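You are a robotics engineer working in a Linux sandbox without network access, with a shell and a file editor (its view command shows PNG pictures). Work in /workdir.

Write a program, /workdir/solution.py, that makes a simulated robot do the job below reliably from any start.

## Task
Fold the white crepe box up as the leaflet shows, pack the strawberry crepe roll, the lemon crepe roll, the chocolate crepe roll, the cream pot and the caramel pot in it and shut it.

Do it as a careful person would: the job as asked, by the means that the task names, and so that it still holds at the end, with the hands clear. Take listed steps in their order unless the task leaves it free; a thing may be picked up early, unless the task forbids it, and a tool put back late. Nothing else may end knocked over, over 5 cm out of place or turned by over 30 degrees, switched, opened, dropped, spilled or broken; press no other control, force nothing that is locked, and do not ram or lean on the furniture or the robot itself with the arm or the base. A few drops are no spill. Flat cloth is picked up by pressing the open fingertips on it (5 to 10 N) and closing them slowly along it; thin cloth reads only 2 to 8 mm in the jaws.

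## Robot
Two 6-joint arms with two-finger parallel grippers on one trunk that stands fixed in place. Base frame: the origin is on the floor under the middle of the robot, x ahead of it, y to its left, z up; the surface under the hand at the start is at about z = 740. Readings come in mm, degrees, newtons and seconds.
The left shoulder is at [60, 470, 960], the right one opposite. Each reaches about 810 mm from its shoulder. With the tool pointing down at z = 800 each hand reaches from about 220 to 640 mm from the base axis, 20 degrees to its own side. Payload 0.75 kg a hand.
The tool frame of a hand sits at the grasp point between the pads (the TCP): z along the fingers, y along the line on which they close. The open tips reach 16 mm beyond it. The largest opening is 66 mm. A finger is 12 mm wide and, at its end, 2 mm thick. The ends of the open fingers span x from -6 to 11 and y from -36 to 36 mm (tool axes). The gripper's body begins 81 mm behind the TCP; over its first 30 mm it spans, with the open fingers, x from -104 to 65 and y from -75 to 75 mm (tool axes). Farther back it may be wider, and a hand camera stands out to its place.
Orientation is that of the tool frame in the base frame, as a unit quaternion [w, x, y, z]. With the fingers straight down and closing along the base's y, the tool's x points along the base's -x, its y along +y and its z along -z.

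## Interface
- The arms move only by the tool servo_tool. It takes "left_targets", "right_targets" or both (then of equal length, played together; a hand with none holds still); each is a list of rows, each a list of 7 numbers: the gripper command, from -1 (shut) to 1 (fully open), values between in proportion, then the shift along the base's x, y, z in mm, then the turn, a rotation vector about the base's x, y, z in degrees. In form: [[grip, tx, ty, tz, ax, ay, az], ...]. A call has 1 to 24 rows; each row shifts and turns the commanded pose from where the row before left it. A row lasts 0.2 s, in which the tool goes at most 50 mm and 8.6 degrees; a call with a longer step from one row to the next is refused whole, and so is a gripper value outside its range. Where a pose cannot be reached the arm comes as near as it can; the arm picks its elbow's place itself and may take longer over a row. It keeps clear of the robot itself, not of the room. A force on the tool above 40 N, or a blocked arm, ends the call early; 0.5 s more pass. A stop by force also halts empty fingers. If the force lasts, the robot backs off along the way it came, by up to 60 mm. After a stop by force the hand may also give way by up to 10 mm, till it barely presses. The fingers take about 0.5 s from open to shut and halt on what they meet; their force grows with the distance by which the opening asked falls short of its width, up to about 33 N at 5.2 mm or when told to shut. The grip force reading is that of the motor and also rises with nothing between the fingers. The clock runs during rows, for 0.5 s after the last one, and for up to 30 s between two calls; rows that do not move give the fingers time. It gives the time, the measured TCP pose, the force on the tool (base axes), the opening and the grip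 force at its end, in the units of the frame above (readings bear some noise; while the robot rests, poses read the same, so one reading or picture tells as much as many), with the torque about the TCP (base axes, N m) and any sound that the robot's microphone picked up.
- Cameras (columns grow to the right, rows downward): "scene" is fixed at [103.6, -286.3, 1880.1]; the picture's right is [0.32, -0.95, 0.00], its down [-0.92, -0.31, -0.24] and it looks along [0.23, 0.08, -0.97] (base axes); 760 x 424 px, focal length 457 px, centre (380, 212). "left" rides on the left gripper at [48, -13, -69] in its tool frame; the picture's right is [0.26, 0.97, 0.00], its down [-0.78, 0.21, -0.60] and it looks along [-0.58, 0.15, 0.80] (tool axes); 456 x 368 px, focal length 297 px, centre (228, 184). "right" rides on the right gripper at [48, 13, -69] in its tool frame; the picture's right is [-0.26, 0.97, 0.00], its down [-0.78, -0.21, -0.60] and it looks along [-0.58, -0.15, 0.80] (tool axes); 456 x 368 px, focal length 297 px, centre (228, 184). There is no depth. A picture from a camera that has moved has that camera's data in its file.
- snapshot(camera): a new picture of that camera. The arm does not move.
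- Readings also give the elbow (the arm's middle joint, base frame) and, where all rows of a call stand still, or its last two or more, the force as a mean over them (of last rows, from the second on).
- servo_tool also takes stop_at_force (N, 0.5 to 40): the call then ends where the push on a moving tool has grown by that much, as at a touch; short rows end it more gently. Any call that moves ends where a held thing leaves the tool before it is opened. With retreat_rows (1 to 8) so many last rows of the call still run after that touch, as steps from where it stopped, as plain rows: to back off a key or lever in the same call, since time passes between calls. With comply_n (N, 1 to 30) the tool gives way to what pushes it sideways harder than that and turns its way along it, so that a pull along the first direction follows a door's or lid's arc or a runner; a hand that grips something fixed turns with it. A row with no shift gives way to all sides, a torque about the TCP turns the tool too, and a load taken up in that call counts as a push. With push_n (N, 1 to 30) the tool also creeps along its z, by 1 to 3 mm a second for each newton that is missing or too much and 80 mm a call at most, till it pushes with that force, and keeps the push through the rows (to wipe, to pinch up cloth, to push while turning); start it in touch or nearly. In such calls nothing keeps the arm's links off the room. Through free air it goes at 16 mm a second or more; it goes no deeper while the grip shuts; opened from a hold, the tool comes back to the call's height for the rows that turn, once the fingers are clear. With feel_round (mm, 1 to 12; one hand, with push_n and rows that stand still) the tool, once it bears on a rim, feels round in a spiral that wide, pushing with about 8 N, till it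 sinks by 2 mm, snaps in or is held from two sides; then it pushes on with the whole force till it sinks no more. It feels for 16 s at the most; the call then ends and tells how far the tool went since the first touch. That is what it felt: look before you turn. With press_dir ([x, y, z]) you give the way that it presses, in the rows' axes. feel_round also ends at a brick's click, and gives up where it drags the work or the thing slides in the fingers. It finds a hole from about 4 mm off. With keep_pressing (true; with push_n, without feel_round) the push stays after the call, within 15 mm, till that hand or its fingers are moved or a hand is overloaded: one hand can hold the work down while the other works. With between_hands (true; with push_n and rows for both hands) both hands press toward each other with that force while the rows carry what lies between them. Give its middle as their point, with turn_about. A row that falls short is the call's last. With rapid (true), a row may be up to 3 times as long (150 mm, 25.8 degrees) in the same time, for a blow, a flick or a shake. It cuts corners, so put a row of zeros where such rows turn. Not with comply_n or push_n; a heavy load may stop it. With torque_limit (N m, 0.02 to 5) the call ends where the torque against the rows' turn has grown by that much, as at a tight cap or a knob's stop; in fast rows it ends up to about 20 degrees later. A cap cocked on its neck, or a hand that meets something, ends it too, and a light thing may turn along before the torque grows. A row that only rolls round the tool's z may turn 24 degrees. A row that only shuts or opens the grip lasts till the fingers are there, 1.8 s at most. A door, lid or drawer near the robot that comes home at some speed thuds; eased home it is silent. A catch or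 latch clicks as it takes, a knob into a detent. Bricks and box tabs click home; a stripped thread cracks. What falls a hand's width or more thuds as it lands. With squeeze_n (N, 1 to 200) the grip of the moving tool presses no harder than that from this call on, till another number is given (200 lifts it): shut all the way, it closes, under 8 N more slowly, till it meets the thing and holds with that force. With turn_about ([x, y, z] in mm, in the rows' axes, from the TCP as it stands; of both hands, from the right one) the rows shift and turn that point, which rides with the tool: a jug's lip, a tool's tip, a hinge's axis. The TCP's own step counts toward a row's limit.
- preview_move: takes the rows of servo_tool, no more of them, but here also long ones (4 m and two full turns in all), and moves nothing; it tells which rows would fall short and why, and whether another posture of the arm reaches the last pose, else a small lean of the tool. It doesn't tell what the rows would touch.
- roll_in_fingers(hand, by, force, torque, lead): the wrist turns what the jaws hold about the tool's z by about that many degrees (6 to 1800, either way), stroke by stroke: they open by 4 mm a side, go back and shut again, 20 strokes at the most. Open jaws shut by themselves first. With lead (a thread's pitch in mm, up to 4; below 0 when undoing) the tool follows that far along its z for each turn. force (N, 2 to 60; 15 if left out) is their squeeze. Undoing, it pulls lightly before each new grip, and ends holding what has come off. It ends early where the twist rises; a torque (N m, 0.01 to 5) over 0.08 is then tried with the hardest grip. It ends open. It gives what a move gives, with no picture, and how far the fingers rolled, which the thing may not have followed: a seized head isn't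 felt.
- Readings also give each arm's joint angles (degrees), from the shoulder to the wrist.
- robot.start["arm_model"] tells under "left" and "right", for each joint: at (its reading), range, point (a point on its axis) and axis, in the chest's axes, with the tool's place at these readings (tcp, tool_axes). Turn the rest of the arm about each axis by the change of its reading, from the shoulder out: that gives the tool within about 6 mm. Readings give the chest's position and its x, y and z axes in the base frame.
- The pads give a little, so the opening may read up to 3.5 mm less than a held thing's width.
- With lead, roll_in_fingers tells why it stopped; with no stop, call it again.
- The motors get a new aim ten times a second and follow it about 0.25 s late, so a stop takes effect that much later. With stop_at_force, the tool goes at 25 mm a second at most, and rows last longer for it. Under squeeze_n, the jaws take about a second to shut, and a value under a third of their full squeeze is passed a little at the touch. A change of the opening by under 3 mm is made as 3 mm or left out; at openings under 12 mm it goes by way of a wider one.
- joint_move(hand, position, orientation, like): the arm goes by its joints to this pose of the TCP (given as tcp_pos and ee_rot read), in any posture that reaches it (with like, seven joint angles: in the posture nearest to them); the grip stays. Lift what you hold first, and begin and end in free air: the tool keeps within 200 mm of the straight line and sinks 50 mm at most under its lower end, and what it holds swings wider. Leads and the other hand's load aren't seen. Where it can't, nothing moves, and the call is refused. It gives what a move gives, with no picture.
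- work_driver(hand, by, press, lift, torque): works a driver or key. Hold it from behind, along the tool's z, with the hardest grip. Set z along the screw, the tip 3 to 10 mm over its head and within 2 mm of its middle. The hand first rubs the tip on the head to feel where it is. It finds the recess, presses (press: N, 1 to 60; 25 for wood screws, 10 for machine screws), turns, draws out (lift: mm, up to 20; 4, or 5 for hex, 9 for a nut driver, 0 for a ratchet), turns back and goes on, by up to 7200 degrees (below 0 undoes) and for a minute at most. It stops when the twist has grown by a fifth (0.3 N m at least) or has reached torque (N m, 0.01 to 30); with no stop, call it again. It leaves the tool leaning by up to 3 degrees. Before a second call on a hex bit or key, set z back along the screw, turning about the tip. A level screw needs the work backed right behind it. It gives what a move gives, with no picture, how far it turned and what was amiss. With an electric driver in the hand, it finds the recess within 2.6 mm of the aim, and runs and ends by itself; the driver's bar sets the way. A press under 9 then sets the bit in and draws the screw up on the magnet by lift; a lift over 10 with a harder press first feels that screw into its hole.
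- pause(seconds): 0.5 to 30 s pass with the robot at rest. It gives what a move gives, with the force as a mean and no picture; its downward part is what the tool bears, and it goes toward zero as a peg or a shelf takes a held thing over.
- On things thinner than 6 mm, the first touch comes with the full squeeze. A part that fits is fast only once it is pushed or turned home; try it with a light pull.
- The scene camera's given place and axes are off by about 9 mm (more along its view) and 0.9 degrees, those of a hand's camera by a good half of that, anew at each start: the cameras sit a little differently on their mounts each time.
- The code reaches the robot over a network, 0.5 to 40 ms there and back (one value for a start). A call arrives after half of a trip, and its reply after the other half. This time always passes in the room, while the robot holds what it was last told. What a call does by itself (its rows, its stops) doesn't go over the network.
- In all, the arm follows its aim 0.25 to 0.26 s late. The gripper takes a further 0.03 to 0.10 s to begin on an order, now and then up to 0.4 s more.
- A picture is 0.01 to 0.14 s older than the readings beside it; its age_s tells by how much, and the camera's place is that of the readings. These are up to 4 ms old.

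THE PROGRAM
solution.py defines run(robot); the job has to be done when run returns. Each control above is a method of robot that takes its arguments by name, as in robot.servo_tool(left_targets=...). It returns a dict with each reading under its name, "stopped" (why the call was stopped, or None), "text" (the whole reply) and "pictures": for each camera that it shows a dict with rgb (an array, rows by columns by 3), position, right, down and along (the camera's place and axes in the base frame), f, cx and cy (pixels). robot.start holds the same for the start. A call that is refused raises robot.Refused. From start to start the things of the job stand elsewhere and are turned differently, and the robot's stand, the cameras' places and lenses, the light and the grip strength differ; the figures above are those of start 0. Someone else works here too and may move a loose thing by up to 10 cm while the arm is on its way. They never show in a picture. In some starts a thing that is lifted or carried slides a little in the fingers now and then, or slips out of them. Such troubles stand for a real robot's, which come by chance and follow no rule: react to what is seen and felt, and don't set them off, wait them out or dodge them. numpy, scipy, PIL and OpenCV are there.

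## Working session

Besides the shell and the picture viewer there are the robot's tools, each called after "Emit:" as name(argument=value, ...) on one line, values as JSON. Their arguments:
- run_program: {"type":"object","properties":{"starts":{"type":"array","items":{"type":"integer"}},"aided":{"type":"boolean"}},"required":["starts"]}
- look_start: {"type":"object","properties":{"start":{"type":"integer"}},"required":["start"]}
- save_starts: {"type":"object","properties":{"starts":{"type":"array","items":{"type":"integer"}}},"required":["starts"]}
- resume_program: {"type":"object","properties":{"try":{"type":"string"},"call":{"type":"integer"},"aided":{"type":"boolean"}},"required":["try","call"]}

Start 0 reads:
t: 0.0
left_tcp_pos: [313.7, 163.5, 1069.6]
left_ee_rot: [-0.004, 0.001, 1.0, 0.006]
left_force: [-0.2, 0.3, 0.2]
left_ft_torque: [0.04, 0.03, 0.0]
left_opening: 66.0
left_grasp_force: 0.1
left_joint angles: [50.4, 8.2, 0.0, 77.8, 0.0, 94.9, 50.2]
left_elbow: [125.2, 391.9, 1248.1]
right_tcp_pos: [319.7, -150.0, 1051.9]
right_ee_rot: [-0.004, -0.002, 1.0, -0.006]
right_force: [0.5, -0.2, -0.5]
right_ft_torque: [0.0, -0.01, -0.02]
right_opening: 66.0
right_grasp_force: 0.0
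right_joint angles: [51.0, 10.9, 0.0, 77.5, 0.0, 92.5, 50.7]
right_elbow: [133.0, -380.1, 1243.0]
chest position: [-0.1, 0.0, 960.0]
chest axes: [[1.0, 0.0, 0.0], [0.0, 1.0, 0.0], [0.0, 0.0, 1.0]]
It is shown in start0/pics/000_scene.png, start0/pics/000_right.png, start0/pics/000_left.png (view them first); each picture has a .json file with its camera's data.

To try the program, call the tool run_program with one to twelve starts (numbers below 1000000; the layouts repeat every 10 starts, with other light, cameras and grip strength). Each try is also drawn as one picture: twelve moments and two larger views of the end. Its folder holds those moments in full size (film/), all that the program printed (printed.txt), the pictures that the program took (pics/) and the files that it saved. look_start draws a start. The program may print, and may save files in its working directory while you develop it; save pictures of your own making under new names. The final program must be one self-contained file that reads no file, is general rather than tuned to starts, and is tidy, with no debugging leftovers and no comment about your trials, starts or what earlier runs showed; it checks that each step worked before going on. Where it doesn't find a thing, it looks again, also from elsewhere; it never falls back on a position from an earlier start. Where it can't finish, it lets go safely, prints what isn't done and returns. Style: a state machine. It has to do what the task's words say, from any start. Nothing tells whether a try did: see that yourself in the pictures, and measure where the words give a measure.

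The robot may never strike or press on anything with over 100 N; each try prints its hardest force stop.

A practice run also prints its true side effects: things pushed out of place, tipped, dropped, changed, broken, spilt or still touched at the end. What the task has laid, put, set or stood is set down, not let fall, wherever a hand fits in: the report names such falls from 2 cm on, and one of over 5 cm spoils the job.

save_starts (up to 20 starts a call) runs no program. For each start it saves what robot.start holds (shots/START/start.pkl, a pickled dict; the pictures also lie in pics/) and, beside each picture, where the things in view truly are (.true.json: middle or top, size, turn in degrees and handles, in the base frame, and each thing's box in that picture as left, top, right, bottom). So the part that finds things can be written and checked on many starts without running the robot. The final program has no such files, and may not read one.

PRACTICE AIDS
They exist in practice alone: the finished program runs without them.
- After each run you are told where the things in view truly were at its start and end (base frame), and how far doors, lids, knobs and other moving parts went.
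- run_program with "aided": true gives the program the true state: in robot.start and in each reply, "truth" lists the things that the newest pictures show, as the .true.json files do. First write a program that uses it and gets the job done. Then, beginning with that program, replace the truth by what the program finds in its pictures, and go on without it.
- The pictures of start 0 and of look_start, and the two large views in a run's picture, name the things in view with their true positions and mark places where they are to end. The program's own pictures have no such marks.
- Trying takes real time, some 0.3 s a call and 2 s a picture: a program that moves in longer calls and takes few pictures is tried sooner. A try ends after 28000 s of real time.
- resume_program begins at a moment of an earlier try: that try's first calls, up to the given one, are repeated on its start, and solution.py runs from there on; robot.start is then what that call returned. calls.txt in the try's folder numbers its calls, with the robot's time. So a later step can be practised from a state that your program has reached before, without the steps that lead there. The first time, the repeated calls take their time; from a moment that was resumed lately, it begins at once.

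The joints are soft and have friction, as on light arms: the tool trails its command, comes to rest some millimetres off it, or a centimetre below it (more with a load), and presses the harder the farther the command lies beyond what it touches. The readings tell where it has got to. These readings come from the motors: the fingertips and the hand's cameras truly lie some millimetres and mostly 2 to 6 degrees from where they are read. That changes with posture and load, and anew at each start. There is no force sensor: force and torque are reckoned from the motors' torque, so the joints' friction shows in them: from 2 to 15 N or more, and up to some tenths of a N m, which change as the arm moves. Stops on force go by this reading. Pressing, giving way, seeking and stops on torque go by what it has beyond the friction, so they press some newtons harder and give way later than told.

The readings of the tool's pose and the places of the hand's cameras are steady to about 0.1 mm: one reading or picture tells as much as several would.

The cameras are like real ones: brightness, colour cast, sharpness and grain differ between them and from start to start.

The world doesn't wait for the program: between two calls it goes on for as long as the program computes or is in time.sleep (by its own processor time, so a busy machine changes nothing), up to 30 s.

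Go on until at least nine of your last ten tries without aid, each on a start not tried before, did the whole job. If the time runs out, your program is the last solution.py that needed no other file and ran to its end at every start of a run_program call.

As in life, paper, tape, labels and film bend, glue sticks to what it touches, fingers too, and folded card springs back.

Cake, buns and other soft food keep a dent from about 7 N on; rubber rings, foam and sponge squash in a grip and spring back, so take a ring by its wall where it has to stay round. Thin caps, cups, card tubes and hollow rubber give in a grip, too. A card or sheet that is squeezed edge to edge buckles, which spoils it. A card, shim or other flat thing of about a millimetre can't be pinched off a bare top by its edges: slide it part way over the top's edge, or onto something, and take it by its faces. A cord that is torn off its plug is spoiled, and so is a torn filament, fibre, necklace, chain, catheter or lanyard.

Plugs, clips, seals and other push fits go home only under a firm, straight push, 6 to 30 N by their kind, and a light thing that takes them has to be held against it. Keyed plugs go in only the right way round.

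```bash
cd /workdir; ls -laR . | head -50; cat start0/pics/*.json; nproc; free -g; python3 -c "import sys; print(sys.version)"; pip list 2>/dev/null
```

```text
.:
total 16
drwxr-xr-x  4 agent agent 4096 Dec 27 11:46 .
drwxr-xr-x 22 root  root  4096 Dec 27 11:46 ..
drwxr-xr-x  2 agent agent 4096 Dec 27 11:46 pics
drwxr-xr-x  3 agent agent 4096 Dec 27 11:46 start0

./pics:
total 8
drwxr-xr-x 2 agent agent 4096 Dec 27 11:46 .
drwxr-xr-x 4 agent agent 4096 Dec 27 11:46 ..

./start0:
total 12
drwxr-xr-x 3 agent agent 4096 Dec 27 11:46 .
drwxr-xr-x 4 agent agent 4096 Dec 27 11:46 ..
drwxr-xr-x 2 agent agent 4096 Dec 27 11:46 pics

./start0/pics:
total 940
drwxr-xr-x 2 agent agent   4096 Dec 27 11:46 .
drwxr-xr-x 3 agent agent   4096 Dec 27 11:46 ..
-rw-r--r-- 1 agent agent    195 Jan  1  1970 000_left.json
-rw-r--r-- 1 agent agent 262940 Jan  1  1970 000_left.png
-rw-r--r-- 1 agent agent    199 Jan  1  1970 000_right.json
-rw-r--r-- 1 agent agent 195721 Jan  1  1970 000_right.png
-rw-r--r-- 1 agent agent    197 Jan  1  1970 000_scene.json
-rw-r--r-- 1 agent agent 478448 Jan  1  1970 000_scene.png
{"position": [266.5, 150.3, 1139.1], "right": [-0.2544, 0.967, 0.0149], "down": [0.7813, 0.1964, 0.5925], "along": [0.5699, 0.1624, -0.8055], "f": 296.8, "cx": 228.0, "cy": 184.0, "age_s": 0.141}{"position": [272.4, -135.7, 1122.2], "right": [0.2516, 0.9677, -0.0135], "down": [0.7818, -0.1951, 0.5923], "along": [0.5705, -0.1595, -0.8057], "f": 296.8, "cx": 228.0, "cy": 184.0, "age_s": 0.128}{"position": [103.6, -286.3, 1880.1], "right": [0.3204, -0.9473, 0.0], "down": [-0.9185, -0.3107, -0.2446], "along": [0.2317, 0.0784, -0.9696], "f": 457.2, "cx": 380.0, "cy": 212.0, "age_s": 0.113}2
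               total        used        free      shared  buff/cache   available
Mem:               3           0           3           0           0           3
Swap:              0           0           0
3.13.15 (main, Aug  5 2026, 12:25:43) [GCC 15.3.0]
```

View /workdir/start0/pics/000_scene.png

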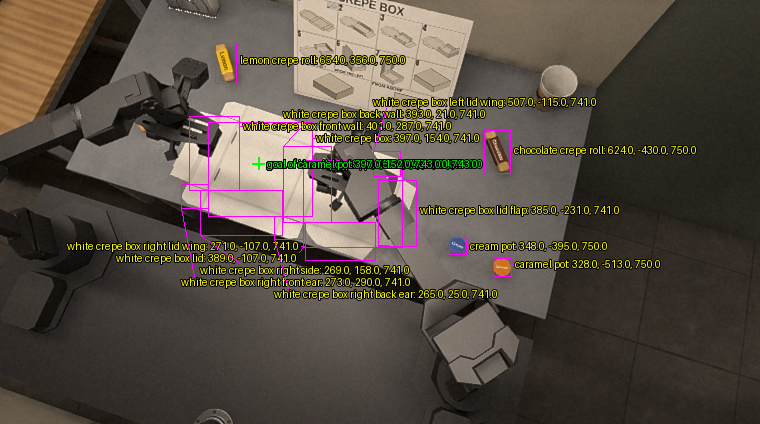

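View /workdir/start0/pics/000_right.png

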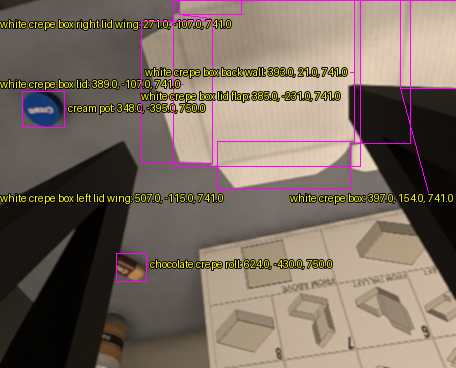

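View /workdir/start0/pics/000_left.png

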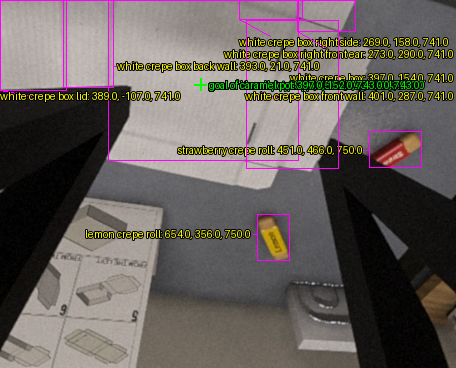

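Emit:
save_starts(starts=[0,1,2,3,4,5,6,7,8,9,10,11,12,13,14,15,16,17,18,19])

```text
shots/0: start.pkl, pics/000_scene.true.json, pics/000_right.true.json, pics/000_left.true.json
shots/1: start.pkl, pics/000_scene.true.json, pics/000_right.true.json, pics/000_left.true.json
shots/2: start.pkl, pics/000_scene.true.json, pics/000_right.true.json, pics/000_left.true.json
shots/3: start.pkl, pics/000_scene.true.json, pics/000_right.true.json, pics/000_left.true.json
shots/4: start.pkl, pics/000_scene.true.json, pics/000_right.true.json, pics/000_left.true.json
shots/5: start.pkl, pics/000_scene.true.json, pics/000_right.true.json, pics/000_left.true.json
shots/6: start.pkl, pics/000_scene.true.json, pics/000_right.true.json, pics/000_left.true.json
shots/7: start.pkl, pics/000_scene.true.json, pics/000_right.true.json, pics/000_left.true.json
shots/8: start.pkl, pics/000_scene.true.json, pics/000_right.true.json, pics/000_left.true.json
shots/9: start.pkl, pics/000_scene.true.json, pics/000_right.true.json, pics/000_left.true.json
shots/10: start.pkl, pics/000_scene.true.json, pics/000_right.true.json, pics/000_left.true.json
shots/11: start.pkl, pics/000_scene.true.json, pics/000_right.true.json, pics/000_left.true.json
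shots/12: start.pkl, pics/000_scene.true.json, pics/000_right.true.json, pics/000_left.true.json
shots/13: start.pkl, pics/000_scene.true.json, pics/000_right.true.json, pics/000_left.true.json
shots/14: start.pkl, pics/000_scene.true.json, pics/000_right.true.json, pics/000_left.true.json
shots/15: start.pkl, pics/000_scene.true.json, pics/000_right.true.json, pics/000_left.true.json
shots/16: start.pkl, pics/000_scene.true.json, pics/000_right.true.json, pics/000_left.true.json
shots/17: start.pkl, pics/000_scene.true.json, pics/000_right.true.json, pics/000_left.true.json
shots/18: start.pkl, pics/000_scene.true.json, pics/000_right.true.json, pics/000_left.true.json
shots/19: start.pkl, pics/000_scene.true.json, pics/000_right.true.json, pics/000_left.true.json
```

Emit:
look_start(start=1)

```text
t: 0.0
left_tcp_pos: [275.5, 85.7, 1067.3]
left_ee_rot: [-0.004, 0.002, 1.0, 0.008]
left_force: [-0.4, 0.1, 0.8]
left_ft_torque: [0.03, 0.01, 0.02]
left_opening: 66.0
left_grasp_force: 0.0
left_joint angles: [60.7, 17.5, 0.0, 65.1, 0.0, 98.4, 60.5]
left_elbow: [132.2, 341.9, 1228.0]
right_tcp_pos: [407.4, -285.7, 1049.5]
right_ee_rot: [-0.007, -0.001, 1.0, -0.003]
right_force: [-0.3, 0.1, 0.6]
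right_ft_torque: [0.01, -0.02, 0.0]
right_opening: 66.0
right_grasp_force: 0.0
right_joint angles: [27.9, 7.2, 0.0, 83.0, 0.1, 90.7, 27.7]
right_elbow: [145.0, -424.9, 1250.0]
chest position: [-0.1, -0.0, 960.2]
chest axes: [[1.0, 0.0, 0.0], [0.0, 1.0, 0.0], [0.0, 0.0, 1.0]]
pictures: runs/002_start1/pics/000_scene.png, runs/002_start1/pics/000_right.png, runs/002_start1/pics/000_left.png
```

```bash
cd /workdir; ls shots/0 shots/0/pics; cat shots/0/pics/000_scene.true.json; python3 -c "
import pickle
d=pickle.load(open('shots/0/start.pkl','rb'))
for k,v in d.items():
    if k=='pictures':
        for c,p in v.items(): print(c,{a:(b if a!='rgb' else b.shape) for a,b in p.items()})
    else: print(k,':',v)
"
```

```text
shots/0:
pics
start.pkl

shots/0/pics:
000_left.json
000_left.png
000_left.true.json
000_right.json
000_right.png
000_right.true.json
000_scene.json
000_scene.png
000_scene.true.json
{"time_s": 0.0, "things": [{"name": "white crepe box", "centre": [397.0, 154.0, 741.0], "size": [203.0, 213.0, 3.0], "yaw": 178.0, "tilt": 0, "foot_top_z": [740.0, 743.0], "box": [208, 122, 312, 216]}, {"name": "strawberry crepe roll", "centre": [451.0, 466.0, 750.0], "size": [120.0, 32.0, 21.0], "yaw": -32.0, "tilt": 0, "foot_top_z": [740.0, 761.0]}, {"name": "white crepe box inside", "top": [397.0, 152.0, 743.0], "size": [176.0, 176.0], "yaw": 178.0}, {"name": "lemon crepe roll", "centre": [654.0, 356.0, 750.0], "size": [120.0, 32.0, 21.0], "yaw": -144.0, "tilt": 0, "foot_top_z": [740.0, 761.0], "box": [215, 43, 236, 83]}, {"name": "chocolate crepe roll", "centre": [624.0, -430.0, 750.0], "size": [120.0, 32.0, 21.0], "yaw": -144.0, "tilt": 0, "foot_top_z": [740.0, 761.0], "box": [484, 130, 510, 173]}, {"name": "cream pot", "centre": [348.0, -395.0, 750.0], "size": [43.0, 43.0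, 21.0], "yaw": -99.0, "tilt": 0, "foot_top_z": [740.0, 761.0], "box": [449, 237, 466, 254]}, {"name": "caramel pot", "centre": [328.0, -513.0, 750.0], "size": [43.0, 43.0, 21.0], "yaw": -80.0, "tilt": 0, "foot_top_z": [740.0, 761.0], "box": [493, 258, 511, 276]}, {"name": "white crepe box right lid wing", "centre": [271.0, -107.0, 741.0], "handles": [[254.0, -119.0, 741.0]], "moves": "turns", "axis": [0.03, 1.0, 0.0], "pivot": [292.0, -104.0, 741.0], "now": 0.0, "shut_open": [90.0, 0.0], "box": [305, 222, 375, 260]}, {"name": "white crepe box lid", "centre": [389.0, -107.0, 741.0], "moves": "turns", "axis": [-1.0, 0.03, 0.0], "pivot": [392.0, -6.0, 741.0], "now": 0.0, "shut_open": [90.0, 0.0], "box": [303, 160, 402, 247]}, {"name": "white crepe box lid flap", "centre": [385.0, -231.0, 741.0], "handles": [[384.0, -246.0, 741.0]], "moves": "turns", "axis": [-1.0, 0.03, 0.0], "pivot": [386.0, -209.0, 741.0], "now": 0.0, "shut_open": [90.0, 0.0], "box": [378, 180, 416, 246]}, {"name": "white crepe box right side", "centre": [269.0, 158.0, 741.0], "moves": "turns", "axis": [0.03, 1.0, 0.0], "pivot": [295.0, 157.0, 741.0], "now": 0.0, "shut_open": [90.0, 0.0], "box": [200, 190, 282, 235]}, {"name": "white crepe box right front ear", "centre": [273.0, 290.0, 741.0], "handles": [[278.0, 313.0, 741.0]], "moves": "turns", "axis": [1.0, -0.03, 0.0], "pivot": [271.0, 261.0, 741.0], "now": -0.0, "shut_open": [90.0, 0.0], "box": [181, 184, 208, 208]}, {"name": "white crepe box front wall", "centre": [401.0, 287.0, 741.0], "moves": "turns", "axis": [1.0, -0.03, 0.0], "pivot": [400.0, 260.0, 741.0], "now": -0.0, "shut_open": [90.0, 0.0], "box": [189, 116, 239, 190]}, {"name": "white crepe box right back ear", "centre": [265.0, 25.0, 741.0], "handles": [[268.0, 2.0, 741.0]], "moves": "turns",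 "axis": [-1.0, 0.03, 0.0], "pivot": [265.0, 55.0, 741.0], "now": 0.0, "shut_open": [90.0, 0.0], "box": [274, 216, 303, 239]}, {"name": "white crepe box back wall", "centre": [393.0, 21.0, 741.0], "moves": "turns", "axis": [-1.0, 0.03, 0.0], "pivot": [393.0, 47.0, 741.0], "now": -0.0, "shut_open": [90.0, 0.0], "box": [283, 146, 331, 222]}, {"name": "white crepe box left lid wing", "centre": [507.0, -115.0, 741.0], "handles": [[522.0, -127.0, 741.0]], "moves": "turns", "axis": [-0.03, -1.0, 0.0], "pivot": [486.0, -110.0, 741.0], "now": 0.0, "shut_open": [90.0, 0.0], "box": [373, 151, 400, 176]}]}stopped : None
text : t: 0.0
left_tcp_pos: [313.7, 163.5, 1069.6]
left_ee_rot: [-0.004, 0.001, 1.0, 0.006]
left_force: [-0.2, 0.3, 0.2]
left_ft_torque: [0.04, 0.03, 0.0]
left_opening: 66.0
left_grasp_force: 0.1
left_joint angles: [50.4, 8.2, 0.0, 77.8, 0.0, 94.9, 50.2]
left_elbow: [125.2, 391.9, 1248.1]
right_tcp_pos: [319.7, -150.0, 1051.9]
right_ee_rot: [-0.004, -0.002, 1.0, -0.006]
right_force: [0.5, -0.2, -0.5]
right_ft_torque: [0.0, -0.01, -0.02]
right_opening: 66.0
right_grasp_force: 0.0
right_joint angles: [51.0, 10.9, 0.0, 77.5, 0.0, 92.5, 50.7]
right_elbow: [133.0, -380.1, 1243.0]
chest position: [-0.1, 0.0, 960.0]
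chest axes: [[1.0, 0.0, 0.0], [0.0, 1.0, 0.0], [0.0, 0.0, 1.0]]
t : 0.0
left_tcp_pos : [313.7, 163.5, 1069.6]
left_ee_rot : [-0.004, 0.001, 1.0, 0.006]
left_force : [-0.2, 0.3, 0.2]
left_ft_torque : [0.04, 0.03, 0.0]
left_opening : 66.0
left_grasp_force : 0.1
left_joint angles : [50.4, 8.2, 0.0, 77.8, 0.0, 94.9, 50.2]
left_elbow : [125.2, 391.9, 1248.1]
right_tcp_pos : [319.7, -150.0, 1051.9]
right_ee_rot : [-0.004, -0.002, 1.0, -0.006]
right_force : [0.5, -0.2, -0.5]
right_ft_torque : [0.0, -0.01, -0.02]
right_opening : 66.0
right_grasp_force : 0.0
right_joint angles : [51.0, 10.9, 0.0, 77.5, 0.0, 92.5, 50.7]
right_elbow : [133.0, -380.1, 1243.0]
chest position : [-0.1, 0.0, 960.0]
chest axes : [[1.0, 0.0, 0.0], [0.0, 1.0, 0.0], [0.0, 0.0, 1.0]]
scene {'position': array([ 103.6, -286.3, 1880.1]), 'right': array([ 0.3204, -0.9473,  0.    ]), 'down': array([-0.9185, -0.3107, -0.2446]), 'along': array([ 0.2317,  0.0784, -0.9696]), 'f': 457.2, 'cx': 380.0, 'cy': 212.0, 'age_s': 0.113, 'rgb': (424, 760, 3)}
right {'position': array([ 272.4, -135.7, 1122.2]), 'right': array([ 0.2516,  0.9677, -0.0135]), 'down': array([ 0.7818, -0.1951,  0.5923]), 'along': array([ 0.5705, -0.1595, -0.8057]), 'f': 296.8, 'cx': 228.0, 'cy': 184.0, 'age_s': 0.128, 'rgb': (368, 456, 3)}
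left {'position': array([ 266.5,  150.3, 1139.1]), 'right': array([-0.2544,  0.967 ,  0.0149]), 'down': array([0.7813, 0.1964, 0.5925]), 'along': array([ 0.5699,  0.1624, -0.8055]), 'f': 296.8, 'cx': 228.0, 'cy': 184.0, 'age_s': 0.141, 'rgb': (368, 456, 3)}
arm_model : {'left': {'at': [50.4, 8.2, 0.0, 77.78, -0.01, 94.88, 50.21], 'range': [[-175.0, 175.0], [-104.0, 70.0], [0.0, 0.0], [2.0, 178.0], [-175.0, 175.0], [-105.0, 126.0], [-175.0, 175.0]], 'point': [[60.0, 470.0, -48.0], [60.0, 470.0, 0.0], [60.0, 470.0, 0.0], [124.8, 391.6, 288.4], [252.0, 237.9, 302.5], [315.6, 161.0, 309.5], [314.6, 162.3, 204.7]], 'axis': [[0.0, 0.0, -1.0], [0.7705, 0.6374, 0.0], [0.0, 0.0, 0.0], [0.7705, 0.6374, 0.0], [-0.6358, 0.7687, -0.0701], [0.7705, 0.6374, 0.0001], [0.0095, -0.0117, 0.9999]], 'slides': [False, False, False, False, False, False, False], 'tcp': [313.8, 163.4, 109.7], 'tool_axes': [[-1.0, 0.0025, 0.0088], [0.0027, 0.9999, 0.0117], [-0.0087, 0.0117, -0.9999]]}, 'right': {'at': [50.98, 10.93, 0.0, 77.47, -0.04, 92.52, 50.74], 'range': [[-175.0, 175.0], [-104.0, 70.0], [0.0, 0.0], [2.0, 178.0], [-175.0, 175.0], [-105.0, 126.0], [-175.0, 175.0]], 'point': [[60.0, -470.0, -48.1], [60.0, -470.0, 0.0], [60.0, -470.0, 0.0], [132.6, -380.4, 283.3], [258.5, -225.1, 288.9], [321.4, -147.4, 291.7], [320.4, -148.8, 186.9]], 'axis': [[0.0, 0.0, 1.0], [-0.7769, 0.6296, 0.0], [0.0, 0.0, 0.0], [-0.7769, 0.6296, 0.0], [0.6294, 0.7766, 0.028], [-0.7769, 0.6296, -0.0007], [-0.0095, -0.0129, -0.9999]], 'slides': [False, False, False, False, False, False, False], 'tcp': [319.6, -150.0, 91.9], 'tool_axes': [[-1.0, -0.0033, 0.0088], [-0.0034, 0.9999, -0.0128], [-0.0087, -0.0129, -0.9999]]}}
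```

View /workdir/shots/0/pics/000_scene.png

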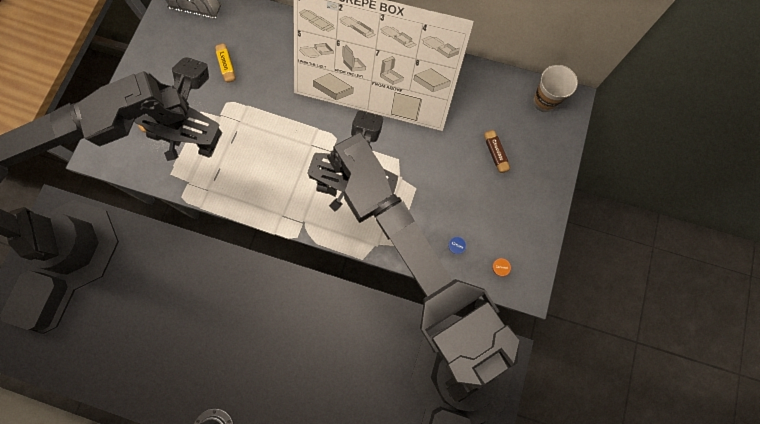

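```bash
cd /workdir; mkdir -p tmp; cat > tmp/mont.py <<'E'
import sys,cv2,numpy as np
def mont(files,cols,out,scale=1):
    ims=[cv2.imread(f) for f in files]
    h=max(i.shape[0] for i in ims);w=max(i.shape[1] for i in ims)
    rows=(len(ims)+cols-1)//cols
    M=np.zeros((rows*h,cols*w,3),np.uint8)
    for k,i in enumerate(ims):
        r,c=divmod(k,cols);M[r*h:r*h+i.shape[0],c*w:c*w+i.shape[1]]=i
        cv2.putText(M,files[k].split('/')[-1][:-4] if 'shots' not in files[k] else files[k].split('/')[1],(c*w+3,r*h+14),0,0.5,(0,255,0),1)
    if scale!=1: M=cv2.resize(M,None,fx=scale,fy=scale,interpolation=cv2.INTER_AREA if scale<1 else cv2.INTER_CUBIC)
    cv2.imwrite(out,M)
if __name__=='__main__':
    mont(sys.argv[4:],int(sys.argv[1]),sys.argv[2],float(sys.argv[3]))
E
python3 tmp/mont.py 2 tmp/m1.png 1 shots/{1,2,3,4,5,6}/pics/000_scene.png
python3 tmp/mont.py 2 tmp/m2.png 1 shots/{7,8,9,10,11,12}/pics/000_scene.png
python3 - <<'E'
import json
for s in range(20):
    T={}
    for c in ('scene','left','right'):
        for t in json.load(open(f'shots/{s}/pics/000_{c}.true.json'))['things']: T[t['name']]=t
    print(s,[(n.replace('white crepe ','').replace(' crepe roll',''),t['centre'][:2],t['yaw'], t['size'] if 'box' in n else '') for n,t in T.items() if 'yaw' in t and 'centre' in t])
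T={}
for c in ('scene','left','right'):
    for t in json.load(open(f'shots/0/pics/000_{c}.true.json'))['things']: T[t['name']]=t
print(list(T))
E
```

```text
0 [('box', [397.0, 154.0], 178.0, [203.0, 213.0, 3.0]), ('strawberry', [451.0, 466.0], -32.0, ''), ('lemon', [654.0, 356.0], -144.0, ''), ('chocolate', [624.0, -430.0], -144.0, ''), ('cream pot', [348.0, -395.0], -99.0, ''), ('caramel pot', [328.0, -513.0], -80.0, '')]
1 [('box', [487.0, -20.0], -178.0, [203.0, 213.0, 3.0]), ('strawberry', [384.0, 328.0], -49.0, ''), ('lemon', [609.0, 349.0], -95.0, ''), ('chocolate', [735.0, -402.0], 110.0, ''), ('cream pot', [339.0, -415.0], -160.0, ''), ('caramel pot', [585.0, -493.0], 176.0, '')]
2 [('box', [447.0, -49.0], 2.0, [203.0, 213.0, 3.0]), ('strawberry', [435.0, 433.0], -143.0, ''), ('lemon', [591.0, 417.0], -131.0, ''), ('chocolate', [347.0, -393.0], -29.0, ''), ('cream pot', [344.0, -538.0], 166.0, ''), ('caramel pot', [474.0, -521.0], -147.0, '')]
3 [('box', [446.0, 94.0], -174.0, [203.0, 213.0, 3.0]), ('strawberry', [510.0, 460.0], 2.0, ''), ('lemon', [376.0, 347.0], 18.0, ''), ('chocolate', [641.0, -338.0], 161.0, ''), ('cream pot', [482.0, -394.0], 10.0, ''), ('caramel pot', [545.0, -498.0], -169.0, '')]
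4 [('box', [465.0, 59.0], -175.0, [203.0, 213.0, 3.0]), ('strawberry', [405.0, 439.0], 113.0, ''), ('lemon', [693.0, 336.0], -178.0, ''), ('chocolate', [404.0, -426.0], -164.0, ''), ('cream pot', [303.0, -165.0], -116.0, ''), ('caramel pot', [668.0, -333.0], -6.0, '')]
5 [('box', [403.0, 8.0], 158.0, [203.0, 213.0, 3.0]), ('strawberry', [324.0, 419.0], 125.0, ''), ('lemon', [626.0, 372.0], 5.0, ''), ('chocolate', [392.0, -511.0], 166.0, ''), ('cream pot', [566.0, -303.0], -111.0, ''), ('caramel pot', [695.0, -282.0], -39.0, '')]
6 [('box', [437.0, 29.0], 175.0, [203.0, 213.0, 3.0]), ('strawberry', [337.0, 269.0], 62.0, ''), ('lemon', [553.0, 361.0], 165.0, ''), ('chocolate', [591.0, -385.0], -9.0, ''), ('cream pot', [582.0, -525.0], -39.0, ''), ('caramel pot', [443.0, -480.0], -56.0, '')]
7 [('box', [382.0, 119.0], -178.0, [203.0, 213.0, 3.0]), ('strawberry', [369.0, 434.0], 124.0, ''), ('lemon', [658.0, 469.0], 116.0, ''), ('chocolate', [541.0, -427.0], -160.0, ''), ('cream pot', [376.0, -387.0], -77.0, ''), ('caramel pot', [307.0, -403.0], -171.0, '')]
8 [('box', [338.0, 122.0], 162.0, [203.0, 213.0, 3.0]), ('strawberry', [322.0, 466.0], -99.0, ''), ('lemon', [511.0, 485.0], 174.0, ''), ('chocolate', [416.0, -287.0], -11.0, ''), ('cream pot', [601.0, -288.0], 13.0, ''), ('caramel pot', [353.0, -364.0], -43.0, '')]
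9 [('box', [373.0, 83.0], 152.0, [203.0, 213.0, 3.0]), ('strawberry', [439.0, 422.0], -106.0, ''), ('lemon', [619.0, 268.0], 172.0, ''), ('chocolate', [421.0, -328.0], -69.0, ''), ('cream pot', [417.0, -511.0], 27.0, ''), ('caramel pot', [573.0, -483.0], -40.0, '')]
10 [('box', [397.0, 154.0], 178.0, [203.0, 213.0, 3.0]), ('strawberry', [451.0, 466.0], -32.0, ''), ('lemon', [654.0, 356.0], -144.0, ''), ('chocolate', [624.0, -430.0], -144.0, ''), ('cream pot', [348.0, -395.0], -99.0, '')]
11 [('box', [487.0, -20.0], -178.0, [203.0, 213.0, 3.0]), ('strawberry', [384.0, 328.0], -49.0, ''), ('lemon', [609.0, 349.0], -95.0, ''), ('chocolate', [735.0, -402.0], 110.0, ''), ('cream pot', [339.0, -415.0], -160.0, ''), ('caramel pot', [585.0, -493.0], 176.0, '')]
12 [('box', [447.0, -48.0], 2.0, [203.0, 213.0, 3.0]), ('strawberry', [434.0, 433.0], -143.0, ''), ('lemon', [591.0, 417.0], -131.0, ''), ('chocolate', [347.0, -393.0], -29.0, ''), ('cream pot', [345.0, -538.0], 166.0, ''), ('caramel pot', [474.0, -521.0], -147.0, '')]
13 [('box', [446.0, 94.0], -174.0, [203.0, 213.0, 3.0]), ('strawberry', [510.0, 460.0], 2.0, ''), ('lemon', [376.0, 348.0], 18.0, ''), ('chocolate', [641.0, -338.0], 161.0, ''), ('cream pot', [482.0, -394.0], 10.0, ''), ('caramel pot', [545.0, -498.0], -169.0, '')]
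14 [('box', [465.0, 59.0], -175.0, [203.0, 213.0, 3.0]), ('strawberry', [405.0, 438.0], 113.0, ''), ('lemon', [694.0, 336.0], -178.0, ''), ('chocolate', [404.0, -426.0], -164.0, ''), ('cream pot', [303.0, -165.0], -116.0, ''), ('caramel pot', [668.0, -334.0], -6.0, '')]
15 [('box', [403.0, 8.0], 158.0, [203.0, 213.0, 3.0]), ('strawberry', [324.0, 419.0], 125.0, ''), ('lemon', [626.0, 372.0], 5.0, ''), ('chocolate', [392.0, -511.0], 166.0, ''), ('cream pot', [566.0, -303.0], -111.0, ''), ('leaflet', [693.0, 71.0], -86.0, '')]
16 [('box', [437.0, 29.0], 175.0, [203.0, 213.0, 3.0]), ('strawberry', [337.0, 269.0], 62.0, ''), ('lemon', [552.0, 361.0], 165.0, ''), ('chocolate', [591.0, -384.0], -9.0, ''), ('cream pot', [582.0, -525.0], -39.0, ''), ('caramel pot', [444.0, -480.0], -56.0, '')]
17 [('box', [382.0, 119.0], -178.0, [203.0, 213.0, 3.0]), ('strawberry', [369.0, 434.0], 124.0, ''), ('lemon', [658.0, 469.0], 116.0, ''), ('chocolate', [541.0, -427.0], -160.0, ''), ('cream pot', [376.0, -387.0], -77.0, ''), ('caramel pot', [307.0, -403.0], -171.0, '')]
18 [('box', [338.0, 122.0], 162.0, [203.0, 213.0, 3.0]), ('strawberry', [322.0, 466.0], -99.0, ''), ('lemon', [511.0, 485.0], 174.0, ''), ('chocolate', [416.0, -287.0], -11.0, ''), ('cream pot', [601.0, -288.0], 13.0, ''), ('caramel pot', [353.0, -364.0], -43.0, '')]
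19 [('box', [373.0, 83.0], 152.0, [203.0, 213.0, 3.0]), ('strawberry', [439.0, 422.0], -106.0, ''), ('lemon', [619.0, 268.0], 172.0, ''), ('chocolate', [421.0, -328.0], -69.0, ''), ('cream pot', [417.0, -511.0], 27.0, '')]
['white crepe box', 'strawberry crepe roll', 'white crepe box inside', 'lemon crepe roll', 'chocolate crepe roll', 'cream pot', 'caramel pot', 'white crepe box right lid wing', 'white crepe box lid', 'white crepe box lid flap', 'white crepe box right side', 'white crepe box right front ear', 'white crepe box front wall', 'white crepe box right back ear', 'white crepe box back wall', 'white crepe box left lid wing']
```

View /workdir/tmp/m1.png

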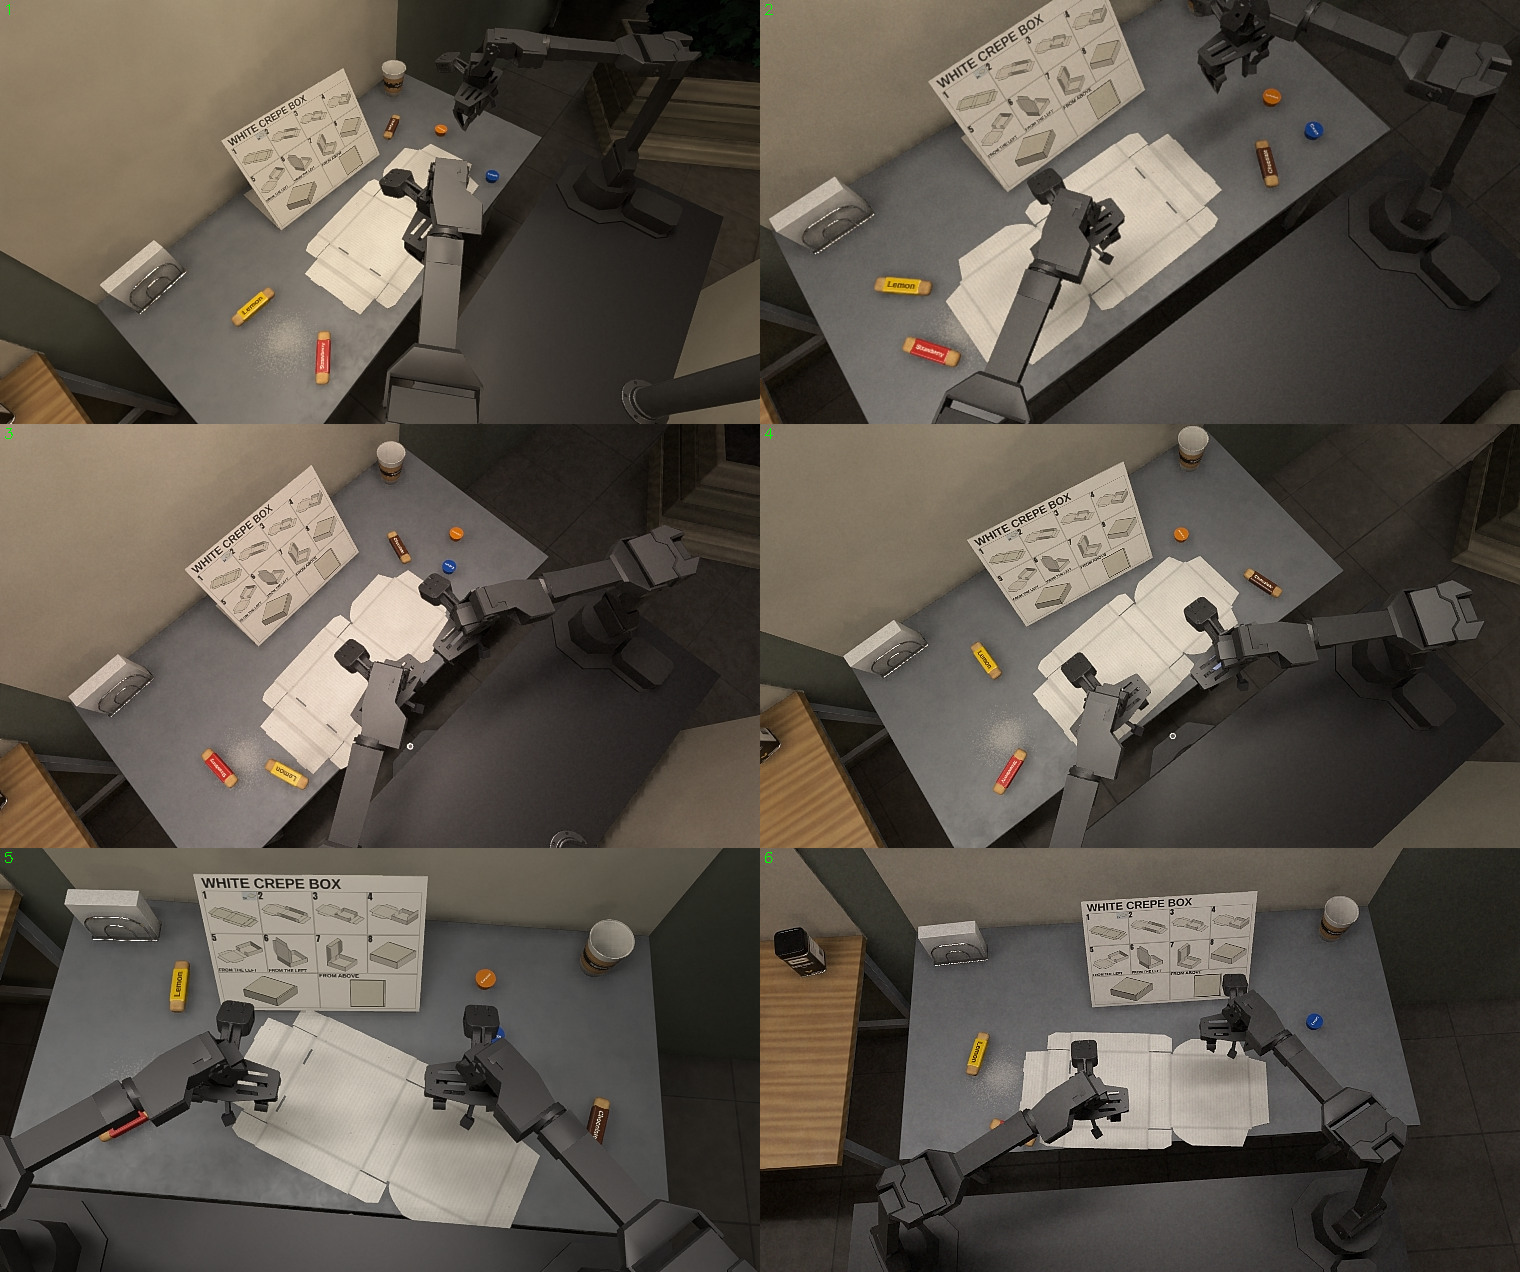

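View /workdir/tmp/m2.png

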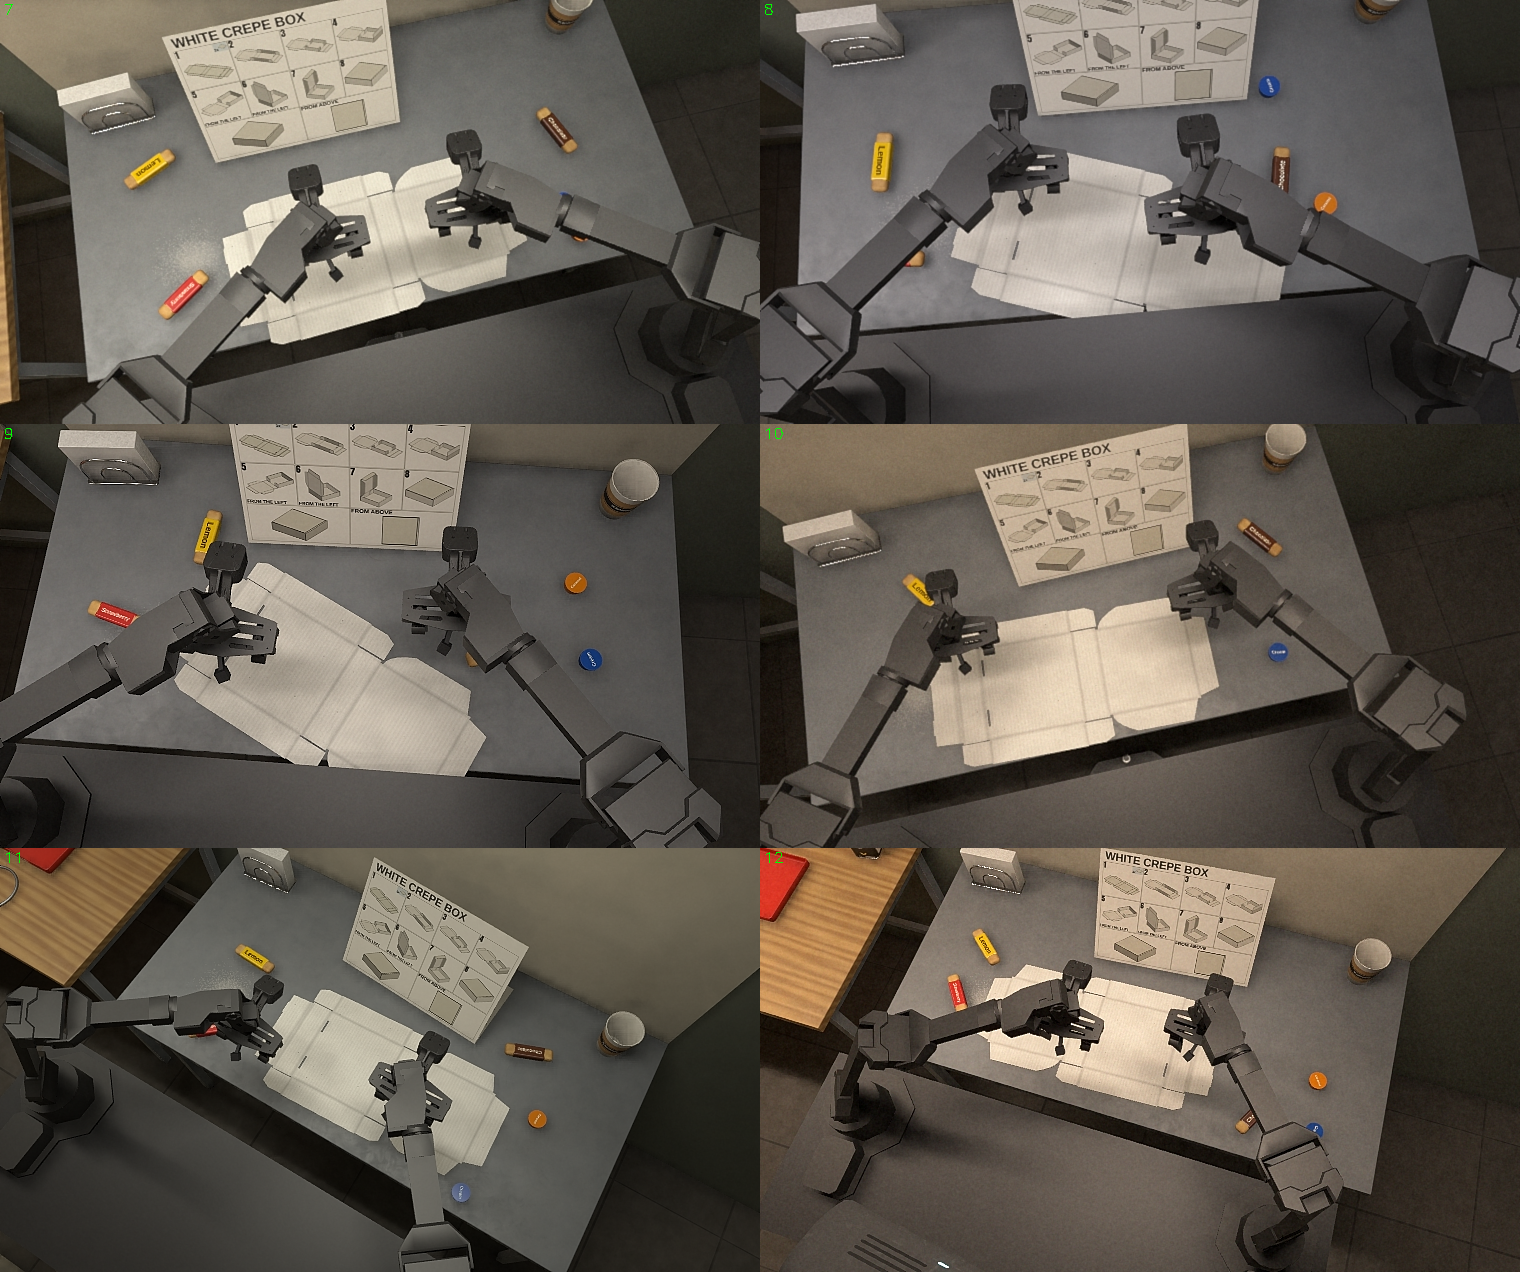

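```bash
cd /workdir; cat > solution.py <<'E'
import numpy as np, os, time
from scipy.spatial.transform import Rotation as Rot
def q2R(q): return Rot.from_quat([q[1],q[2],q[3],q[0]]).as_matrix()
def R2q(R):
    q=Rot.from_matrix(R).as_quat(); return [q[3],q[0],q[1],q[2]]
DOWN=np.diag([-1.,1,-1])
def rz(a): return Rot.from_euler('z',a,degrees=True).as_matrix()
def ry(a): return Rot.from_euler('y',a,degrees=True).as_matrix()
def run(robot):
    print(os.getcwd(), os.listdir('.'), os.path.exists('/workdir/tmp'))
    print([a for a in dir(robot) if not a.startswith('_')])
    s=robot.start
    cmd={h:(np.array(s[h+'_tcp_pos']),q2R(s[h+'_ee_rot'])) for h in('left','right')}
    def go(**T):
        n=1
        for h,(p,R) in T.items():
            n=max(n,int(np.ceil(np.linalg.norm(np.array(p)-cmd[h][0])/40)),int(np.ceil(np.degrees(Rot.from_matrix(R@cmd[h][1].T).magnitude())/8)))
        a={}
        for h,(p,R) in T.items():
            d=(np.array(p)-cmd[h][0])/n; r=np.degrees(Rot.from_matrix(R@cmd[h][1].T).as_rotvec())/n
            a[h+'_targets']=[[1,*map(float,d),*map(float,r)]]*n
            cmd[h]=(np.array(p,float),R)
        t=time.time()
        r=robot.servo_tool(**a)
        print(T,time.time()-t); print(r['text']); print(list(r), list(r['pictures']))
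        return r
    go(left=([330,480,1050],DOWN),right=([330,-480,1050],DOWN))
    robot.snapshot(camera='scene')
    go(left=([520,100,1000],ry(-25)@DOWN))
    robot.snapshot(camera='left')
    go(left=([580,30,950],ry(-25)@DOWN))
    robot.snapshot(camera='left')
    go(left=([580,180,950],ry(-25)@DOWN))
    robot.snapshot(camera='left')
    go(left=([330,250,900],ry(20)@DOWN))
    robot.snapshot(camera='left')
    go(left=([400,250,820],ry(20)@DOWN))
    robot.snapshot(camera='left')
E
```

```text
(no output)
```

Emit:
run_program(starts=[7], aided=true)

```text
start 7: the program ran to its end; ended at 11 s after 12 calls; force stops 0; side effects: none; picture: runs/003_start7/film.png
truly, at the start (base frame, mm): white crepe box middle [382.0, 119.0, 741.0], turned -178.0 degrees; strawberry crepe roll middle [369.0, 434.0, 750.0], turned 124.0 degrees; white crepe box inside top [382.0, 118.0, 743.0], turned -178.0 degrees; lemon crepe roll middle [658.0, 469.0, 750.0], turned 116.0 degrees; chocolate crepe roll middle [541.0, -427.0, 750.0], turned -160.0 degrees; cream pot middle [376.0, -387.0, 750.0], turned -77.0 degrees; caramel pot middle [307.0, -403.0, 750.0], turned -171.0 degrees; white crepe box right lid wing middle [274.0, -150.0, 741.0], turned to 0.0 degrees (shut 90.0, open 0.0); white crepe box lid middle [392.0, -142.0, 741.0], turned to 0.0 degrees (shut 90.0, open 0.0); white crepe box right side middle [254.0, 114.0, 741.0], turned to 0.0 degrees (shut 90.0, open 0.0); white crepe box back wall middle [387.0, -14.0, 741.0], turned to -0.0 degrees (shut 90.0, open 0.0); white crepe box right back ear middle [259.0, -18.0, 741.0], turned to 0.0 degrees (shut 90.0, open 0.0); white crepe box front wall middle [377.0, 252.0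, 741.0], turned to -0.0 degrees (shut 90.0, open 0.0); white crepe box right front ear middle [249.0, 247.0, 741.0], turned to -0.0 degrees (shut 90.0, open 0.0); white crepe box lid flap middle [397.0, -265.0, 741.0], turned to 0.0 degrees (shut 90.0, open 0.0); white crepe box wall top middle [376.0, 282.0, 741.0], turned to -0.0 degrees (shut 90.0, open 0.0)
truly, at the end (base frame, mm): white crepe box middle [382.0, 119.0, 741.0], turned -178.0 degrees; strawberry crepe roll middle [369.0, 434.0, 750.0], turned 124.0 degrees; white crepe box inside top [382.0, 118.0, 743.0], turned -178.0 degrees; lemon crepe roll middle [658.0, 469.0, 750.0], turned 116.0 degrees; chocolate crepe roll middle [541.0, -427.0, 750.0], turned -160.0 degrees; cream pot middle [376.0, -387.0, 750.0], turned -77.0 degrees; caramel pot middle [307.0, -403.0, 750.0], turned -171.0 degrees; white crepe box wall top middle [376.0, 282.0, 741.0], turned to -0.0 degrees (shut 90.0, open 0.0); white crepe box inner wall middle [375.0, 312.0, 741.0], turned to 0.0 degrees (shut 90.0, open 0.0); white crepe box front wall middle [377.0, 252.0, 741.0], turned to -0.0 degrees (shut 90.0, open 0.0); white crepe box right front ear middle [249.0, 247.0, 741.0], turned to -0.0 degrees (shut 90.0, open 0.0); white crepe box left front ear middle [505.0, 256.0, 741.0], turned to -0.0 degrees (shut 90.0, open 0.0); white crepe box right side middle [254.0, 114.0, 741.0], turned to 0.0 degrees (shut 90.0, open 0.0); white crepe box left side middle [510.0, 124.0, 741.0], turned to 0.0 degrees (shut 90.0, open 0.0); white crepe box back wall middle [387.0, -14.0, 741.0], turned to -0.0 degrees (shut 90.0, open 0.0); white crepe box right back ear middle [259.0, -18.0, 741.0], turned to 0.0 degrees (shut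 90.0, open 0.0)
truly, parts that move: white crepe box right lid wing turns from 90 (shut) to 0 (open) degrees: 0 at the start, 0 to 0 on the way, 0 at the end; white crepe box lid turns from 90 (shut) to 0 (open) degrees: 0 at the start, 0 to 0 on the way, 0 at the end; white crepe box right side turns from 90 (shut) to 0 (open) degrees: 0 at the start, 0 to 0 on the way, 0 at the end; white crepe box back wall turns from 90 (shut) to 0 (open) degrees: -0 at the start, -0 to -0 on the way, -0 at the end; white crepe box right back ear turns from 90 (shut) to 0 (open) degrees: 0 at the start, 0 to 0 on the way, 0 at the end; white crepe box front wall turns from 90 (shut) to 0 (open) degrees: -0 at the start, -0 to -0 on the way, -0 at the end; white crepe box right front ear turns from 90 (shut) to 0 (open) degrees: -0 at the start, -0 to -0 on the way, -0 at the end; white crepe box lid flap turns from 90 (shut) to 0 (open) degrees: 0 at the start, 0 to 0 on the way, 0 at the end
2251
t: 9.8
left_tcp_pos: [302.5, 282.5, 925.4]
left_ee_rot: [-0.174, -0.003, 0.985, 0.0]
left_force: [7.3, -4.1, -2.3]
left_ft_torque: [-0.01, -0.2, -0.01]
left_opening: 66.0
left_grasp_force: 0.0
left_joint angles: [31.0, 7.1, 0.0, 110.2, 10.5, 80.2, 28.0]
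left_elbow: [141.9, 421.1, 1250.1]
right_tcp_pos: [330.3, -478.2, 1051.5]
right_ee_rot: [-0.004, -0.001, 1.0, 0.007]
right_force: [1.9, 0.6, -2.3]
right_ft_torque: [-0.11, -0.15, -0.01]
right_opening: 66.0
right_grasp_force: 0.2
right_joint angles: [-2.3, -16.5, 0.0, 109.0, 0.8, 87.9, -2.4]
right_elbow: [32.0, -469.0, 1264.9]
left joints allow a turn about the tool's z of: [200.0, -140.0]
chest position: [0.1, -0.1, 960.1]
chest axes: [[1.0, 0.0, 0.0], [0.0, 1.0, 0.0], [0.0, 0.0, 1.0]]
['stopped', 'text', 't', 'left_tcp_pos', 'left_ee_rot', 'left_force', 'left_ft_torque', 'left_opening', 'left_grasp_force', 'left_joint angles', 'left_elbow', 'right_tcp_pos', 'right_ee_rot', 'right_force', 'right_ft_torque', 'right_opening', 'right_grasp_force', 'right_joint angles', 'right_elbow', "left joints allow a turn about the tool's z of", 'chest position', 'chest axes', 'truth', 'pictures'] []
{'left': ([400, 250, 820], array([[-0.93969262,  0.        , -0.34202014],
       [ 0.        ,  1.        ,  0.        ],
       [ 0.34202014,  0.        , -0.93969262]]))} 0.9613556861877441
t: 11.0
left_tcp_pos: [367.1, 284.9, 850.3]
left_ee_rot: [-0.175, -0.004, 0.984, -0.004]
left_force: [-5.6, 1.8, 0.5]
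left_ft_torque: [0.05, 0.21, 0.02]
left_opening: 66.0
left_grasp_force: 0.1
left_joint angles: [26.0, 23.4, 0.0, 102.0, 9.7, 73.0, 22.1]
left_elbow: [216.0, 394.0, 1212.0]
right_tcp_pos: [330.2, -478.0, 1051.8]
right_ee_rot: [-0.004, -0.001, 1.0, 0.007]
right_force: [0.7, 0.0, -1.7]
right_ft_torque: [-0.1, -0.12, 0.0]
right_opening: 66.0
right_grasp_force: 0.1
right_joint angles: [-2.3, -16.5, 0.0, 109.0, 0.8, 87.9, -2.4]
right_elbow: [32.0, -469.0, 1264.9]
left joints allow a turn about the tool's z of: [190.0, -150.0]
chest position: [0.1, -0.1, 960.1]
chest axes: [[1.0, 0.0, 0.0], [0.0, 1.0, 0.0], [0.0, 0.0, 1.0]]
['stopped', 'text', 't', 'left_tcp_pos', 'left_ee_rot', 'left_force', 'left_ft_torque', 'left_opening', 'left_grasp_force', 'left_joint angles', 'left_elbow', 'right_tcp_pos', 'right_ee_rot', 'right_force', 'right_ft_torque', 'right_opening', 'right_grasp_force', 'right_joint angles', 'right_elbow', "left joints allow a turn about the tool's z of", 'chest position', 'chest axes', 'truth', 'pictures'] []
```

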